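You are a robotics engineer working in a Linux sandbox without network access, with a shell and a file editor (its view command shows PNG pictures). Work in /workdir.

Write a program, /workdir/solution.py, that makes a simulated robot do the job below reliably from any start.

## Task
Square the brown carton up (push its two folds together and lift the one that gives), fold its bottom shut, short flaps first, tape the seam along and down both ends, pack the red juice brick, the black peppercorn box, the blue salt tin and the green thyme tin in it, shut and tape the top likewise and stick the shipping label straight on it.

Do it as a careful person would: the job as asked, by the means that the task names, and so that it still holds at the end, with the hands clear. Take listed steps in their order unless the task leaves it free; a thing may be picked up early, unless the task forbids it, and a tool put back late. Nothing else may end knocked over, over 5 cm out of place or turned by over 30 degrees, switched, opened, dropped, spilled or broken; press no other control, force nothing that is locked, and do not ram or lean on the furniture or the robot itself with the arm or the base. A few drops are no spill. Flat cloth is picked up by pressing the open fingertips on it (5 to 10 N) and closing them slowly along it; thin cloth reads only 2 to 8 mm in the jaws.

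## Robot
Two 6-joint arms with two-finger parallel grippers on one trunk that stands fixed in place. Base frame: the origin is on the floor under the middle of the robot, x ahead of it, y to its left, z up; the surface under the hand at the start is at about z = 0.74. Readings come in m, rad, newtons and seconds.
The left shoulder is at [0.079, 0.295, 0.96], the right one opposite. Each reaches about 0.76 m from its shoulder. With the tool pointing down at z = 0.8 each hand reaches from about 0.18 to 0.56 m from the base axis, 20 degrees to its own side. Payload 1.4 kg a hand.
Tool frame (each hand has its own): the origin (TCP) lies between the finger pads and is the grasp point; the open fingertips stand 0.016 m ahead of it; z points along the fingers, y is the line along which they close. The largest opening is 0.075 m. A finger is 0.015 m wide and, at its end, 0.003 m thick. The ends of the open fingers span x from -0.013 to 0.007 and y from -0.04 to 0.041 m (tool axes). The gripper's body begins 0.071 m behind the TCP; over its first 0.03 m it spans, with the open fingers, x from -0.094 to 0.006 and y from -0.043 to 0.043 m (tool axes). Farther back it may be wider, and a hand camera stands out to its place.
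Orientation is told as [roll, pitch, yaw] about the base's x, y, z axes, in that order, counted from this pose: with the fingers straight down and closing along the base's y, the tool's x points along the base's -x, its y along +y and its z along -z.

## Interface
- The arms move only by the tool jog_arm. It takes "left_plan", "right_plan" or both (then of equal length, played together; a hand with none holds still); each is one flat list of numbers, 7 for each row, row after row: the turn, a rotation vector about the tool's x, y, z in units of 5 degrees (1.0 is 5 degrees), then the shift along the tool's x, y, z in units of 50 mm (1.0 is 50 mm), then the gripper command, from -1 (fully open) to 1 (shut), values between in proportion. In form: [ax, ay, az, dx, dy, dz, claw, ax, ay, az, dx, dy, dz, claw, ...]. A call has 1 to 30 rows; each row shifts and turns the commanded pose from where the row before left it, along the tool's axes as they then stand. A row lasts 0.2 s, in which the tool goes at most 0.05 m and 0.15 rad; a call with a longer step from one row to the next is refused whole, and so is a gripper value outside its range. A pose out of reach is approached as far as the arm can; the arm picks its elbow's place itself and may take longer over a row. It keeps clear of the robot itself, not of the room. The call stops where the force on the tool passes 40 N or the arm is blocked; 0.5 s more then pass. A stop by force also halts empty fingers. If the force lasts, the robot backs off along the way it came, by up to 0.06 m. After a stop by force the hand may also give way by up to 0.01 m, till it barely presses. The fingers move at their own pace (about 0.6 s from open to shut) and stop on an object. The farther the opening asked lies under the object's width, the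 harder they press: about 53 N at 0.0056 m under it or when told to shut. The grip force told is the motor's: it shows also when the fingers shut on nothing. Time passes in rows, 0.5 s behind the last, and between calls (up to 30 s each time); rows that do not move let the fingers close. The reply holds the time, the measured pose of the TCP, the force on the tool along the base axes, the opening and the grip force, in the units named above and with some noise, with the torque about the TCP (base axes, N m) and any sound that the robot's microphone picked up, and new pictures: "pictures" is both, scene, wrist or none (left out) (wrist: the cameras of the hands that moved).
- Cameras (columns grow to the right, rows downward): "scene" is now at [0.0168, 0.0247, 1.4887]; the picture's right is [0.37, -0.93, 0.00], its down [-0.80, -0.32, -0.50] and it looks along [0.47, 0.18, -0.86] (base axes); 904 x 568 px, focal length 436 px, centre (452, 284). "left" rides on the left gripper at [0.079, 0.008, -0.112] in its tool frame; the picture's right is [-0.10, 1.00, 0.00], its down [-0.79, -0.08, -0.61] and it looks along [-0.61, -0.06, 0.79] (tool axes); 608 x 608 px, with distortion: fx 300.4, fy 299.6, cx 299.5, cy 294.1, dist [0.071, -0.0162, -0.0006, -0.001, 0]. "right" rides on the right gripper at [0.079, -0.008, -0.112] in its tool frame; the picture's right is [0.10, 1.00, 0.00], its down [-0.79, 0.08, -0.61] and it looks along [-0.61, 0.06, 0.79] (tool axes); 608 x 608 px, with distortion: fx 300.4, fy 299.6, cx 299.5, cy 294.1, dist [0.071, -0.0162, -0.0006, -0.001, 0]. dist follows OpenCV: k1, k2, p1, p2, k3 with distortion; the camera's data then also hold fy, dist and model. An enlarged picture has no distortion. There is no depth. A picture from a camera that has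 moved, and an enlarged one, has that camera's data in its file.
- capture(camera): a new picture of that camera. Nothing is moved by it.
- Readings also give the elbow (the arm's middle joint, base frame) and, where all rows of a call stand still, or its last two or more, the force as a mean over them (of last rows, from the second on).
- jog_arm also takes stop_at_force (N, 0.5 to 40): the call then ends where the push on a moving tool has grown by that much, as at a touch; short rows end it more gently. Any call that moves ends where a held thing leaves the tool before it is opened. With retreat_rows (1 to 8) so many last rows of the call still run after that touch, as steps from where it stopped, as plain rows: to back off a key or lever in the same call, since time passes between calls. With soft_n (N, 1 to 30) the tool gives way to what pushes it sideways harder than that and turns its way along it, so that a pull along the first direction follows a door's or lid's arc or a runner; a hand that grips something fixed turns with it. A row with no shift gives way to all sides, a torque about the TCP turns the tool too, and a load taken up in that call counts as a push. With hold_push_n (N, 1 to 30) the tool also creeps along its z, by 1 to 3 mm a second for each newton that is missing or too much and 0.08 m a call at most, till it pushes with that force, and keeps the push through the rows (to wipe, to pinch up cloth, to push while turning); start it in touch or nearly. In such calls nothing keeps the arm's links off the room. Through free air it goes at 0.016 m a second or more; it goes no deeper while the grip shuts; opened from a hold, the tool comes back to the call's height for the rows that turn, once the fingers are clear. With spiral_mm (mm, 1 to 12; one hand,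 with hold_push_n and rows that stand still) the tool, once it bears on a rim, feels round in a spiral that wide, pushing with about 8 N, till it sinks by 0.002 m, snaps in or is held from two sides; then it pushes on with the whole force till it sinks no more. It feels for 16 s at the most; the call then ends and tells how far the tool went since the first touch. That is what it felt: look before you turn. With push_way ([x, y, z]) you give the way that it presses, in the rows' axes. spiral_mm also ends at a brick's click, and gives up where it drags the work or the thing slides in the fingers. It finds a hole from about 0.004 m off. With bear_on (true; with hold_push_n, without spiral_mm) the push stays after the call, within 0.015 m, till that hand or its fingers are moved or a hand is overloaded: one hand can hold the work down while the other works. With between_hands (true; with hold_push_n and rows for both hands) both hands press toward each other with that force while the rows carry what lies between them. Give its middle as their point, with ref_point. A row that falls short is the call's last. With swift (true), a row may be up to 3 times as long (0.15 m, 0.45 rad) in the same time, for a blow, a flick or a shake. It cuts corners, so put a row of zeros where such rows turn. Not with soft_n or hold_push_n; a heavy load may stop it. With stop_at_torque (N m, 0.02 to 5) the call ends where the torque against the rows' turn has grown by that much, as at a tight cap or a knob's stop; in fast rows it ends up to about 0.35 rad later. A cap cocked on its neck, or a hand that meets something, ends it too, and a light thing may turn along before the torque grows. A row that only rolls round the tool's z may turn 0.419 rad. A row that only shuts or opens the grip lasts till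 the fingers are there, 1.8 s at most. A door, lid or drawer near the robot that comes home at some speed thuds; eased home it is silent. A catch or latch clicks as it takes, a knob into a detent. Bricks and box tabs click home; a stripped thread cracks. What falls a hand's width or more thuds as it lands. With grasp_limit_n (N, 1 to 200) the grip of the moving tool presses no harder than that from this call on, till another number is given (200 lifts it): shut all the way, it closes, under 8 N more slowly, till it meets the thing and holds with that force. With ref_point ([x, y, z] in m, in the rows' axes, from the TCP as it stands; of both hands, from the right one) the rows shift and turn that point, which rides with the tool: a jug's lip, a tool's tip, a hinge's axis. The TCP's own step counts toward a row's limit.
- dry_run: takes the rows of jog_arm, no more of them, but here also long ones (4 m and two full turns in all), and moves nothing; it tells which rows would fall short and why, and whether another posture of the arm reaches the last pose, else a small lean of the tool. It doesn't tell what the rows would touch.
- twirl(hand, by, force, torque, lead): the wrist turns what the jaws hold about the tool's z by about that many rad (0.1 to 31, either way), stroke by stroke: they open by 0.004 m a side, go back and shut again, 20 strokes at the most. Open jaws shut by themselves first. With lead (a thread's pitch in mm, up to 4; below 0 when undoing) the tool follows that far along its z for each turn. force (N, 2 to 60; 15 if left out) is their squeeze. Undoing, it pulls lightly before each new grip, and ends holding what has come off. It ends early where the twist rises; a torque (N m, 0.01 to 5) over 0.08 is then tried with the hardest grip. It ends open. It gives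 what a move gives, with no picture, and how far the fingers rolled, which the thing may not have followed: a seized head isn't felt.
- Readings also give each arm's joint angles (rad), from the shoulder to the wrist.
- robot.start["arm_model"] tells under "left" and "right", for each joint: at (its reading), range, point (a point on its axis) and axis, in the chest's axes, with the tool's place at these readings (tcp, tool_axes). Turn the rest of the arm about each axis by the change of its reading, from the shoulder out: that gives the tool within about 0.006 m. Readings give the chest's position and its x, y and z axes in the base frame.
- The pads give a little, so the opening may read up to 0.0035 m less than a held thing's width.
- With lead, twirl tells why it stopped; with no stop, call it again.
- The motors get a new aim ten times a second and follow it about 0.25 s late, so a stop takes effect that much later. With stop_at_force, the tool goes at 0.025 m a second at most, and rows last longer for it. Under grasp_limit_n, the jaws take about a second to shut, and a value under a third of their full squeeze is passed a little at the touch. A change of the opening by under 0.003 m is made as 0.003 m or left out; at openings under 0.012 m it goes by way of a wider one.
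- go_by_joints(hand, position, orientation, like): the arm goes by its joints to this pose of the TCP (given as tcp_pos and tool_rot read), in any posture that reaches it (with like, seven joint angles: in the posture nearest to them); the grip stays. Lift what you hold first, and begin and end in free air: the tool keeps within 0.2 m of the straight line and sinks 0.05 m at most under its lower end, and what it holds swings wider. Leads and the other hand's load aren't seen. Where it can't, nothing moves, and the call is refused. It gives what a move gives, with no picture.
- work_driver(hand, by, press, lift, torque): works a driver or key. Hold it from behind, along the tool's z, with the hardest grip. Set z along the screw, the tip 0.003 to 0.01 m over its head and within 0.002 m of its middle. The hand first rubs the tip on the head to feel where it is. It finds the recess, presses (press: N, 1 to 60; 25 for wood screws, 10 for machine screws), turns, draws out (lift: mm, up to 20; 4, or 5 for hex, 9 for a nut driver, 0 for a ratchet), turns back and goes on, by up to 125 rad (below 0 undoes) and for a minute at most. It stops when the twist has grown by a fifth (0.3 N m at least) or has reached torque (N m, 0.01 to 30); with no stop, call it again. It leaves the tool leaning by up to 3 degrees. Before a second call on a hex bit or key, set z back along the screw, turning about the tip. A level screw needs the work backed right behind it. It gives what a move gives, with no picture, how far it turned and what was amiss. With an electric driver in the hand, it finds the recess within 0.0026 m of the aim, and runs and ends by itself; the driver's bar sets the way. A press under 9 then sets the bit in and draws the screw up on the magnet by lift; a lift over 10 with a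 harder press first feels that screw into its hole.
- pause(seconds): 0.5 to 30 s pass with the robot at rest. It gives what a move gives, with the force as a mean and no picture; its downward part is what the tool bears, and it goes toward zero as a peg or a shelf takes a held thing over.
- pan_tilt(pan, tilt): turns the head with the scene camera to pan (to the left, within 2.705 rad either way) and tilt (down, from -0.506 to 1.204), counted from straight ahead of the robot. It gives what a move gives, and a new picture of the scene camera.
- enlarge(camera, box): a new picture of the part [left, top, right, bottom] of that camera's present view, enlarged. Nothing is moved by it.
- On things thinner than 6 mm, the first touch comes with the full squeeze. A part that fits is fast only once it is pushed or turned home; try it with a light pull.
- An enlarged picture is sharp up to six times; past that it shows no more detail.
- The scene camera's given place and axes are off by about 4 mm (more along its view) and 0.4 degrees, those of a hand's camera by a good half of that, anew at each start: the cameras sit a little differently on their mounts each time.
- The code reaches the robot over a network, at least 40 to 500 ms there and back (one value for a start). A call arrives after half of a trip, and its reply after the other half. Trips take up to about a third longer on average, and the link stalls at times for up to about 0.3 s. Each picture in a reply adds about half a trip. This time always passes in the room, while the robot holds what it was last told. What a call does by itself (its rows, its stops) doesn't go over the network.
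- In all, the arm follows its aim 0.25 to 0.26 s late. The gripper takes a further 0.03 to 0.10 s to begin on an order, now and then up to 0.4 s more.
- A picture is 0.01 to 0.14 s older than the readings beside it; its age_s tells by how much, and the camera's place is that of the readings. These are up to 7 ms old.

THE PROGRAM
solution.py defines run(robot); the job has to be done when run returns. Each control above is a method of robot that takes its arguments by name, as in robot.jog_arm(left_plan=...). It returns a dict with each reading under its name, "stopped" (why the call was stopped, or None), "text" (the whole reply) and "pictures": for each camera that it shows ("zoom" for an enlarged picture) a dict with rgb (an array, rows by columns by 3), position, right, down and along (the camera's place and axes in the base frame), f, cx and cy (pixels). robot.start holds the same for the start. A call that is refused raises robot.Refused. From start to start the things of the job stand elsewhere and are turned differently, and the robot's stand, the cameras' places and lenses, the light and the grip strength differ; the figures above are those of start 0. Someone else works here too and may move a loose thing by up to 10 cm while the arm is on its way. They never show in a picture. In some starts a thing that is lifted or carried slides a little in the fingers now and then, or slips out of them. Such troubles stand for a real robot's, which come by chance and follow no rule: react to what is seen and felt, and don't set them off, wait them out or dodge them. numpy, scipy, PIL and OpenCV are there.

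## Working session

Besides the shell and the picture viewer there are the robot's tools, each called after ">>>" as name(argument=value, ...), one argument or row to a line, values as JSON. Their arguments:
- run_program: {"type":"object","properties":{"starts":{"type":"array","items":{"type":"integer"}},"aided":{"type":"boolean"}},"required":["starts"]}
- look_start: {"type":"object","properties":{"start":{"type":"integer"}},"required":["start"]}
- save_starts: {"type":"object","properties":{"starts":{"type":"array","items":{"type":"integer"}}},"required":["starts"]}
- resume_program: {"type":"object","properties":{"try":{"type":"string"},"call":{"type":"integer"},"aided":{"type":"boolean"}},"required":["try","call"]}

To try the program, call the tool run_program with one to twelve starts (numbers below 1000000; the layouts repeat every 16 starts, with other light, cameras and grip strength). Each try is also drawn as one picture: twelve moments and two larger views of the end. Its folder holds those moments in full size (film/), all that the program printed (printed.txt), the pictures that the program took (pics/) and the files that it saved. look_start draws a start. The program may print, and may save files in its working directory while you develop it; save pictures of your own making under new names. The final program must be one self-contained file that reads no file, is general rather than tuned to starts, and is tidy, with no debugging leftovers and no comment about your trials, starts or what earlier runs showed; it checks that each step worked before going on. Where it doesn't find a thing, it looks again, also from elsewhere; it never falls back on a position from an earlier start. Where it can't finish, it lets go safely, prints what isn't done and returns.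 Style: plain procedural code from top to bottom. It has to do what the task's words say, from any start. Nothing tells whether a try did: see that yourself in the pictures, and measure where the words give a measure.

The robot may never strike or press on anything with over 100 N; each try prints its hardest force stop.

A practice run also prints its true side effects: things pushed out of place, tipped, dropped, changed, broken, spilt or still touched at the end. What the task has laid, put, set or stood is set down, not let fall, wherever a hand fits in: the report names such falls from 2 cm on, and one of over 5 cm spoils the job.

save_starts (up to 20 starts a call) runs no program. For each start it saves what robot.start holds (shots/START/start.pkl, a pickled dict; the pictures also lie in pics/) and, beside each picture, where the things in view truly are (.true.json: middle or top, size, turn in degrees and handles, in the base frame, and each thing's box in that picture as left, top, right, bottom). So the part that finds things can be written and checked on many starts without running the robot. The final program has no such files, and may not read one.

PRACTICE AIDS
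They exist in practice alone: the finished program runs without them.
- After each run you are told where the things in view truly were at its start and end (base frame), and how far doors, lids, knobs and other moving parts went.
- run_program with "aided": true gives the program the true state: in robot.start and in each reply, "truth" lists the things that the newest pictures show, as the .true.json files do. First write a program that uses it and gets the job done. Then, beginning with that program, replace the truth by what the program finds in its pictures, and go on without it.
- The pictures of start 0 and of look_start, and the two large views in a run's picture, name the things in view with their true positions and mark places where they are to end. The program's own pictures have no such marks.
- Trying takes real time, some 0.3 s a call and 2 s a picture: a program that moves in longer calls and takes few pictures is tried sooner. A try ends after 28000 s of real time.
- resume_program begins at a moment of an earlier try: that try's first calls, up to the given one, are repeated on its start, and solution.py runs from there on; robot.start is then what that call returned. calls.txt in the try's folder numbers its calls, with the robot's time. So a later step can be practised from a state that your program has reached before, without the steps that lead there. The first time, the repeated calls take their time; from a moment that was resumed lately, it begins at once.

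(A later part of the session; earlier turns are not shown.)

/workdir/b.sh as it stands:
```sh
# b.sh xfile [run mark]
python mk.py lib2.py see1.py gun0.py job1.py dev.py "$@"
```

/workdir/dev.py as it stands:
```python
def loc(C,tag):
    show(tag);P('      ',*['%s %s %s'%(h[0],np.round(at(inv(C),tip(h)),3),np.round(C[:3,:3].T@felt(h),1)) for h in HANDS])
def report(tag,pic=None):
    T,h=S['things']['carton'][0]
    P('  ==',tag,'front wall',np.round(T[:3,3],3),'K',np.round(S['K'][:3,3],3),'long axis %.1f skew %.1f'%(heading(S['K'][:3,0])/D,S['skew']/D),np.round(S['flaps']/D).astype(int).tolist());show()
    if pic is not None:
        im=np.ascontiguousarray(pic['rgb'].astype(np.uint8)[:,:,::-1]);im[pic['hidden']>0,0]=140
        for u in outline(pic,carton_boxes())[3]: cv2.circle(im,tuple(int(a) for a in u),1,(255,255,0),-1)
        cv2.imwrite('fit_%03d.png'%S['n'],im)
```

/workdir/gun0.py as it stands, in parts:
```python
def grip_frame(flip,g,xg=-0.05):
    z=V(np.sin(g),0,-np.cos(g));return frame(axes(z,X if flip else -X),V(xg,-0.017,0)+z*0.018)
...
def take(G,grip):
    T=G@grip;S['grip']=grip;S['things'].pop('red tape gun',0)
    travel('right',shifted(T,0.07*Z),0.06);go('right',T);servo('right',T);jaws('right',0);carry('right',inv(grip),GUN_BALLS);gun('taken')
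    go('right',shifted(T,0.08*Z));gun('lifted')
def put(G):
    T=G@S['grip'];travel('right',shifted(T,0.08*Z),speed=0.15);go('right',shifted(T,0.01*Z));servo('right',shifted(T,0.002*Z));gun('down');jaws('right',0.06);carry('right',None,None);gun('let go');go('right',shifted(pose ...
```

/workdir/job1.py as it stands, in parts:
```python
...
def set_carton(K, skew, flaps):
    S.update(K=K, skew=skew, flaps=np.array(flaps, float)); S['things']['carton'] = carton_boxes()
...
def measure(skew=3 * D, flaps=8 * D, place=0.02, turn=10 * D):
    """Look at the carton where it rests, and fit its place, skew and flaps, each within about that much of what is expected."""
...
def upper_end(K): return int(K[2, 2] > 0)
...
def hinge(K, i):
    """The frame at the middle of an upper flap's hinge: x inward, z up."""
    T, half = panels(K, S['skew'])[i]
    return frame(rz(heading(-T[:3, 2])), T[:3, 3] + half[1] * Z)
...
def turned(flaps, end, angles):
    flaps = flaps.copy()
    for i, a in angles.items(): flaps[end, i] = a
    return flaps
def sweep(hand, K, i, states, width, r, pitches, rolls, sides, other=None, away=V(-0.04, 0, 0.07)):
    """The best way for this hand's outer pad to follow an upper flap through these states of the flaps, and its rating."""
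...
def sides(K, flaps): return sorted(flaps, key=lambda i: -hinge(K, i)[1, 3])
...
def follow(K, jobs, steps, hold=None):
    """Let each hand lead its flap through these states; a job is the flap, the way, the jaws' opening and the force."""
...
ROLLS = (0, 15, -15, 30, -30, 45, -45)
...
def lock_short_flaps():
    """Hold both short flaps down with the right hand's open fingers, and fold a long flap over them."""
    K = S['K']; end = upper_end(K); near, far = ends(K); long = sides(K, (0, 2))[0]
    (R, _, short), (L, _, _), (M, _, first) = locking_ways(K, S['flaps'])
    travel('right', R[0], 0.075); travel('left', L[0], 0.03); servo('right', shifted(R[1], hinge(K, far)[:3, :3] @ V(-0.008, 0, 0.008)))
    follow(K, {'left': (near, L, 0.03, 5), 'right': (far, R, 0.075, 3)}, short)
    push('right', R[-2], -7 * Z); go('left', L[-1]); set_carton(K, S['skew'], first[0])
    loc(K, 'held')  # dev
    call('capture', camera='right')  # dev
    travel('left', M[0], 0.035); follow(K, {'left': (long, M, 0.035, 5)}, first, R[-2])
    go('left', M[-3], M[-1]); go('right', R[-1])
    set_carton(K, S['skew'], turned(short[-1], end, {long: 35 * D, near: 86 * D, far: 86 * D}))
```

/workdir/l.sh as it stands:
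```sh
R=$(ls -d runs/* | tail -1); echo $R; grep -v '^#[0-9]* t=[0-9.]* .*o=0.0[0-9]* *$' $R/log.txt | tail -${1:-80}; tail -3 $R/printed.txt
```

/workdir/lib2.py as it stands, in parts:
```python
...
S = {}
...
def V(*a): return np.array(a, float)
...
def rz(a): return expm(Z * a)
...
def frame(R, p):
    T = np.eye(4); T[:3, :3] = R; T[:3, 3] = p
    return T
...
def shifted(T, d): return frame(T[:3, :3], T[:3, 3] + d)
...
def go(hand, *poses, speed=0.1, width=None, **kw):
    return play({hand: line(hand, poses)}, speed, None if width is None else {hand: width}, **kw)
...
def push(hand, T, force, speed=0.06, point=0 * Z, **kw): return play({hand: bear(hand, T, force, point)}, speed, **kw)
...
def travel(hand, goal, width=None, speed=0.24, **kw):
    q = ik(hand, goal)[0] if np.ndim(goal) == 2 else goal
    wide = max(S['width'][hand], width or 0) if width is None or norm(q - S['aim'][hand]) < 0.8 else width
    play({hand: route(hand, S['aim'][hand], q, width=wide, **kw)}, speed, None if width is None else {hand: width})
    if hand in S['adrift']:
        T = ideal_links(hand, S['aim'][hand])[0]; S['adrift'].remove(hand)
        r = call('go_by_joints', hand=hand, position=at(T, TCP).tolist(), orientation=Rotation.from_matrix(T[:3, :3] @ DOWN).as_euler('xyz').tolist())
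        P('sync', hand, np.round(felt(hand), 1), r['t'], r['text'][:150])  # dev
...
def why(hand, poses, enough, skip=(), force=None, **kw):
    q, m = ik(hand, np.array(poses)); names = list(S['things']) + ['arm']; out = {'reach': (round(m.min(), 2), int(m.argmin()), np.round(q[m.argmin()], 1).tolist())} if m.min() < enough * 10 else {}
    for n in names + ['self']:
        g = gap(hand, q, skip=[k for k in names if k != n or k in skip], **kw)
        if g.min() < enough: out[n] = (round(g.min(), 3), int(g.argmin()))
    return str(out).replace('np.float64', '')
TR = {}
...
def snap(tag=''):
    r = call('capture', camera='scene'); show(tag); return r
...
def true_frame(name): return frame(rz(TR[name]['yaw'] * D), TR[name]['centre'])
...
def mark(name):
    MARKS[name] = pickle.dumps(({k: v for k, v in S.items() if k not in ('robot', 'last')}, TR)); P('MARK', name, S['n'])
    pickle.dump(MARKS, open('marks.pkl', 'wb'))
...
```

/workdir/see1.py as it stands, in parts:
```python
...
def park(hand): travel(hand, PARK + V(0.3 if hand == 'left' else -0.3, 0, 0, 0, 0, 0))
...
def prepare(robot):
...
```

```bash
cd /workdir && python - <<'E'
s=open('job1.py').read()
a=s.index('    go(\'left\', M[-3], M[-1]); go(\'right\', R[-1])')
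s=s[:a]+'''    go('right', R[-1]); park('right'); H = hinge(K, long)[:3, :3]
    push('left', shifted(M[-2], H @ V(0.002, 0, -0.016)), -8 * Z)
    loc(K, 'over')  # dev
    go('left', M[-2], M[-3], M[-1])
    set_carton(K, S['skew'], turned(short[-1], end, {long: 40 * D, near: 86 * D, far: 86 * D}))
def shutting_ways(K, flaps):
    end = upper_end(K); left, right = sides(K, (0, 2))
    steps = [turned(flaps, end, {left: a}) for a in np.linspace(flaps[end, left], 90 * D, 4)]
    L, rating = sweep('left', K, left, steps, 0.02, 0.05, [(p, 10) for p in (25, 10)], (0, 12, -12, 24, -24), (0, -0.02, 0.02, -0.04, 0.04)); yield L, rating, steps
    steps = [turned(steps[-1], end, {right: a}) for a in np.linspace(flaps[end, right], 90 * D, 7)]
    R, rating = sweep('right', K, right, steps, 0.03, 0.052, [(p, p) for p in (45, 55, 35)], ROLLS, (0, 0.015, -0.015, 0.03, -0.03), L[-2]); yield R, rating, steps
def shut_long_flaps():
    """Hold the carton by the long flap that is down, and fold the other."""
    K = S['K']; end = upper_end(K); left, right = sides(K, (0, 2)); (L, _, first), (R, _, second) = shutting_ways(K, S['flaps'])
    travel('left', L[0], 0.02); follow(K, {'left': (left, L, 0.02, 7)}, first); set_carton(K, S['skew'], second[0])
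    travel('right', R[0], 0.03); follow(K, {'right': (right, R, 0.03, 6)}, second, L[-2])
    go('right', R[-3], R[-4], R[-1]); go('left', L[-3], L[-4], L[-1])
    set_carton(K, S['skew'], turned(second[-1], end, {left: 45 * D, right: 45 * D}))
'''
open('job1.py','w').write(s)
E
cat > x8.py <<'E'
def run(robot):
    st=prepare(robot)
    if st=='creased':
        lock_short_flaps();park('left');measure(flaps=10*D);mark('locked');st='locked'
    if st=='locked':
        shut_long_flaps();park('left');park('right');measure(flaps=10*D);mark('shut');st='shut'
    if st=='shut':
        G0=true_frame('red tape gun');G=frame(rz(88*D),V(0.44,-0.28,G0[2,3]))
        take(G0,grip_frame(0,0));put(G);park('right');snap()
        G=true_frame('red tape gun') if abs(TR['red tape gun']['yaw']-88)<30 else G;take(G,grip_frame(1,15*D));snap();mark('gun')
E
sh b.sh x8.py 054_start6 creased; time python mock.py 6 2>&1 | sed 's/np.float64//g'; grep -E 'chose|move|UNREA' log.txt | tail -5
```

```text
runs/054_start6 call 168
  chose right [(0, 0), np.float64(-20.0), np.float64(0.025), 90] 0.008 {}
  chose left [(45, 45), 0, np.float64(0.012), -90] 0.008 {}
  chose left [(55, 55), 15, 0, -90] 0.0007 {'arm': ((0.001), 6)}
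  chose left [(25, 10), 12, -0.02, -90] 0.008 {}
  chose right [(45, 45), 0, -0.03, 90] 0.008 {}
real	0m1.295s
user	0m1.424s
sys	0m0.068s
```

>>> resume_program(
  try="054_start6",
  call=168,
  aided=true,
)

```text
start 6: the program ran to its end; ended at 367 s after 68 calls; force stops 0; side effects: kc gun is still touched; picture: runs/056_start6/film.png
truly, at the start (base frame, m): brown carton middle [0.505, 0.1, 0.742], turned -90.0 degrees; red juice brick middle [0.398, 0.269, 0.758], turned 2.0 degrees; brown carton inside top [0.458, 0.1, 0.818], turned -90.0 degrees; black peppercorn box middle [0.41, 0.37, 0.755], turned 0.0 degrees; blue salt tin middle [0.594, 0.443, 0.76], turned -133.0 degrees; green thyme tin middle [0.488, 0.39, 0.759], turned -179.0 degrees; shipping label middle [0.65, 0.3, 0.815], turned -90.0 degrees; brown carton back bottom flap middle [0.414, -0.05, 0.751], turned to 0.0 degrees (shut 90.0, open 0.0); brown carton front bottom flap middle [0.414, 0.1, 0.742], turned to 0.0 degrees (shut 90.0, open 0.0); brown carton left bottom flap middle [0.418, 0.13, 0.748], turned to 0.0 degrees (shut 90.0, open 0.0); brown carton right bottom flap middle [0.418, -0.08, 0.744], turned to -0.0 degrees (shut 90.0, open 0.0); brown carton back wall middle [0.505, -0.05, 0.751], turned to 178.0 degrees (shut 90.0, open 0.0); brown carton left wall middle [0.505, 0.13, 0.748], turned to 2.0 degrees (shut 90.0, open 0.0); brown carton back top flap middle [0.596, -0.05, 0.751], turned to 0.0 degrees (shut 90.0, open 0.0); brown carton left top flap middle [0.592, 0.13, 0.748], turned to 0.0 degrees (shut 90.0, open 0.0); brown carton front top flap middle [0.596, 0.1, 0.742], turned to 0.0 degrees (shut 90.0, open 0.0)
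truly, at the end (base frame, m): brown carton middle [0.393, -0.081, 0.869], turned -17.0 degrees; red juice brick middle [0.398, 0.269, 0.758], turned 2.0 degrees; brown carton inside top [0.415, -0.008, 0.916], turned -17.0 degrees; black peppercorn box middle [0.41, 0.37, 0.755], turned 0.0 degrees; blue salt tin middle [0.594, 0.443, 0.76], turned -133.0 degrees; green thyme tin middle [0.488, 0.39, 0.759], turned -179.0 degrees; shipping label middle [0.65, 0.3, 0.815], turned -90.0 degrees; red tape gun middle [0.431, -0.278, 0.828], turned 87.0 degrees; blue thyme pot middle [0.475, -0.47, 0.76], turned 90.0 degrees; purple shallot pot middle [0.4, -0.47, 0.76], turned 90.0 degrees; black vinegar pot middle [0.55, -0.47, 0.76], turned 90.0 degrees; red juice pot middle [0.475, -0.545, 0.76], turned 90.0 degrees; green chives pot middle [0.4, -0.545, 0.76], turned 90.0 degrees; white salt pot middle [0.55, -0.545, 0.76], turned 90.0 degrees; brown carton front top flap middle [0.393, -0.081, 0.778], turned to 0.7 degrees (shut 90.0, open 0.0); yellow butter pot middle [0.625, -0.545, 0.76], turned 90.0 degrees
truly, parts that move: brown carton back bottom flap turns from 90 (shut) to 0 (open) degrees: 0 at the start, -41.5 to 90.3 on the way, 52.7 at the end; brown carton front bottom flap turns from 90 (shut) to 0 (open) degrees: 0 at the start, -1.7 to 84.3 on the way, 41.8 at the end; brown carton left bottom flap turns from 90 (shut) to 0 (open) degrees: 0 at the start, 0 to 103.2 on the way, 88.5 at the end; brown carton right bottom flap turns from 90 (shut) to 0 (open) degrees: -0 at the start, -0 to 98.7 on the way, 88.8 at the end; brown carton back wall turns from 90 (shut) to 0 (open) degrees: 178 at the start, 92.3 to 178 on the way, 92.6 at the end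; brown carton left wall turns from 90 (shut) to 0 (open) degrees: 2 at the start, 2 to 87.7 on the way, 87.4 at the end; brown carton back top flap turns from 90 (shut) to 0 (open) degrees: 0 at the start, -2.1 to 4.4 on the way, 1.6 at the end; brown carton left top flap turns from 90 (shut) to 0 (open) degrees: 0 at the start, 0 to 0 on the way, 0 at the end
```

```bash
cd /workdir && sh l.sh 200 | tail -52 | cut -c1-200
```

```text
       l [-0.002  0.089 -0.115] [-0.4 -2.1 -1.1] r [-0.003 -0.024 -0.042] [0.6 2.9 5.1]
   T fold ([0.393, -0.073, 0.869], -16.0, 90) lbf:97 lw:87 rbf:98 rw:87
       l [-0.001  0.067 -0.121] [-0.8 -3.4 -0.4] r [-0.003 -0.017 -0.043] [0.4 3.9 4.7]
   T fold ([0.393, -0.073, 0.869], -16.0, 90) bbf:22 lbf:97 lw:87 rbf:98 rw:87
       l [-0.001  0.048 -0.118] [-0.2 -2.6  0.9] r [-0.003 -0.016 -0.043] [0.4 3.6 4.6]
   T fold ([0.393, -0.073, 0.869], -16.0, 90) bbf:38 lbf:97 lw:87 rbf:98 rw:87
       l [-0.     0.035 -0.11 ] [-0.7 -3.7  2.7] r [-0.003 -0.016 -0.043] [0.4 2.9 4.6]
   T fold ([0.393, -0.075, 0.869], -16.0, 90) bbf:48 lbf:97 lw:87 rbf:98 rw:87
       l [-0.     0.027 -0.103] [-1.6 -5.3  5.8] r [-0.003 -0.018 -0.043] [0.5 2.  4.7]
   T fold ([0.392, -0.077, 0.869], -16.0, 90) bbf:60 ftf:3 lbf:97 lw:87 rbf:99 rw:87
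       l [-0.001  0.02  -0.094] [-2.4 -5.7  8.1] r [-0.003 -0.021 -0.042] [0.4 0.8 4.8]
   T over ([0.393, -0.076, 0.869], -16.0, 90) bbf:90 lbf:90 lw:87 rbf:90 rw:87
       l [-0.002  0.014 -0.069] [-0.9 -1.4  8.6] r [-0.    -0.393 -0.272] [-0.4 -0.1 -0.1]
  == measured 0.83 front wall [ 0.395 -0.08   0.869] K [ 0.42  -0.008  0.869] long axis 163.5 skew 87.5 [[-2, 81, 43, 83], [2, -1, 0, -15]]
   T  ([0.393, -0.079, 0.869], -17.0, 90) bbf:44 lbf:84
MARK locked 196
  chose left [(25, 10), 24, 0, -90] 0.008 {}
  chose right [(55, 55), 15, -0.03, 90] 0.0075 {'arm': ((0.007), 7)}
   T fold ([0.392, -0.083, 0.869], -17.0, 90) bbf:45 lbf:84 lw:87 rbf:89 rw:87
       l [-0.002  0.035 -0.103] [-1.4 -1.6  3.3] r [-0.006 -0.384 -0.272] [-0.3  0.  -0.2]
   T fold ([0.392, -0.083, 0.869], -17.0, 90) bbf:61 lbf:86 lw:87 rbf:89 rw:87
       l [-0.001  0.023 -0.086] [-0.4 -1.2  3.4] r [-0.006 -0.384 -0.272] [-0.2  0.  -0.2]
   T fold ([0.392, -0.083, 0.869], -17.0, 90) bbf:76 lbf:88 lw:87 rbf:89 rw:87
       l [-0.001  0.017 -0.071] [ 0.  -0.5  5. ] r [-0.006 -0.384 -0.272] [-0.2  0.  -0.2]
   T fold ([0.392, -0.082, 0.869], -17.0, 90) bbf:90 lbf:90 lw:87 rbf:90 rw:87
       l [-0.001  0.016 -0.057] [-0.4  0.3  7.4] r [-0.006 -0.384 -0.272] [-0.2  0.  -0.2]
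   T fold ([0.392, -0.082, 0.869], -17.0, 90) bbf:90 lbf:90 lw:87 rbf:90 rw:87
       l [-0.001  0.015 -0.057] [-0.3 -0.8  7.4] r [-0.027 -0.071 -0.126] [1. 2. 1.]
   T fold ([0.392, -0.081, 0.869], -17.0, 90) bbf:90 fbf:9 lbf:90 lw:87 rbf:90 rw:87
       l [-0.     0.015 -0.058] [-0.5 -2.6  7.6] r [-0.026 -0.061 -0.121] [0.8 5.  1.8]
   T fold ([0.393, -0.079, 0.869], -17.0, 90) bbf:90 btf:3 fbf:17 lbf:90 lw:87 rbf:90 rw:87
       l [ 0.     0.016 -0.057] [-0.5 -4.3  7.5] r [-0.026 -0.053 -0.112] [0.3 8.5 3.3]
   T fold ([0.393, -0.079, 0.869], -17.0, 90) bbf:90 btf:4 fbf:33 lbf:90 lw:87 rbf:90 rw:87
       l [ 0.     0.017 -0.057] [-0.5 -4.4  7.6] r [-0.027 -0.04  -0.106] [0.6 8.2 4.8]
   T fold ([0.393, -0.078, 0.869], -17.0, 90) bbf:90 btf:4 fbf:48 lbf:90 lw:87 rbf:90 rw:87
       l [-0.     0.018 -0.057] [-0.5 -3.4  7.6] r [-0.027 -0.031 -0.097] [0.3 7.7 6.1]
   T fold ([0.393, -0.078, 0.869], -17.0, 90) bbf:90 btf:4 fbf:67 lbf:90 lw:87 rbf:90 rw:87
       l [-0.     0.019 -0.057] [-0.3 -2.1  7.6] r [-0.028 -0.023 -0.085] [0.5 5.  6.5]
   T fold ([0.393, -0.078, 0.869], -17.0, 90) bbf:90 btf:4 fbf:84 lbf:90 lw:87 rbf:90 rw:87
       l [-0.001  0.021 -0.057] [-0.3 -0.7  7.6] r [-0.028 -0.02  -0.072] [0.4 3.6 6.9]
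  == measured 0.86 front wall [ 0.395 -0.082  0.869] K [ 0.42  -0.009  0.869] long axis 163.2 skew 87.6 [[42, 85, 52, 79], [1, -1, 2, -32]]
   T  ([0.393, -0.081, 0.869], -17.0, 90) bbf:53 fbf:42 lbf:88
MARK shut 215
   gun taken off (array([ 8., -2., -1.]), 9.0, 0) | model 10 1 beta 0 roller [ 0.699 -0.304  0.767] F [ 5.9 -0.1 -6.3] o 0.0218
   gun lifted off (array([ 9., -1., -4.]), 9.0, 3) | model 10 4 beta 1 roller [ 0.69  -0.306  0.812] F [-4.3  0.3  7.3] o 0.0218
   gun down off (array([ 8.,  2., -1.]), 87.0, 1) | model 88 0 beta 0 roller [ 0.496 -0.141  0.771] F [-0.3  0.6  1.2] o 0.0218
   gun let go off (array([ 7.,  3., -2.]), 87.0, 0) | model 88 1 beta 0 roller [ 0.497 -0.138  0.772] F [-0.5 -0.1  1.2] o 0.0599
   T  ([0.393, -0.081, 0.869], -17.0, 90) bbf:53 fbf:42 lbf:88
   gun taken off (array([-1.,  2.,  2.]), 86.0, 0) | model 87 0 beta 0 roller [ 0.497 -0.132  0.768] F [-0.1 -0.   0.2] o 0.0218
   gun lifted off (array([-1.,  2.,  0.]), 87.0, 3) | model 87 3 beta 2 roller [ 0.491 -0.138  0.82 ] F [-1.1 -2.9  3.8] o 0.0218
   T  ([0.393, -0.081, 0.869], -17.0, 90) 
MARK gun 236
```

```bash
cd /workdir && ls && wc -l lib2.py see1.py job1.py job1_old.py x8.py gun0.py dev.py
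```

```text
b.sh
body.py
cal.pkl
dev.py
dv.py
fit_063.png
fit_072.png
fit_105.png
fit_109.png
fit_111.png
fit_113.png
fit_123.png
fit_128.png
fit_130.png
fit_131.png
fit_134.png
fit_136.png
fit_138.png
fit_150.png
fit_155.png
fit_167.png
fit_168.png
fit_172.png
fit_177.png
fit_182.png
fit_187.png
fit_195.png
fit_196.png
fit_199.png
fit_215.png
gun0.py
job1.py
job1_old.py
kin.py
l.sh
last.sh
lib0.py
lib1.py
lib2.py
log.txt
m.sh
marks.pkl
mk.py
mock.py
mont.py
pics
runs
see1.py
shots
solution.py
start0
t1.py
t2.py
t3.py
t4.py
t5.py
t6.py
t7.py
tab.py
v
x1.py
x2.py
x3.py
x4.py
x5.py
x6.py
x7.py
x8.py
x9.py
  329 lib2.py
  147 see1.py
  199 job1.py
  118 job1_old.py
   10 x8.py
   14 gun0.py
    9 dev.py
  826 total
```

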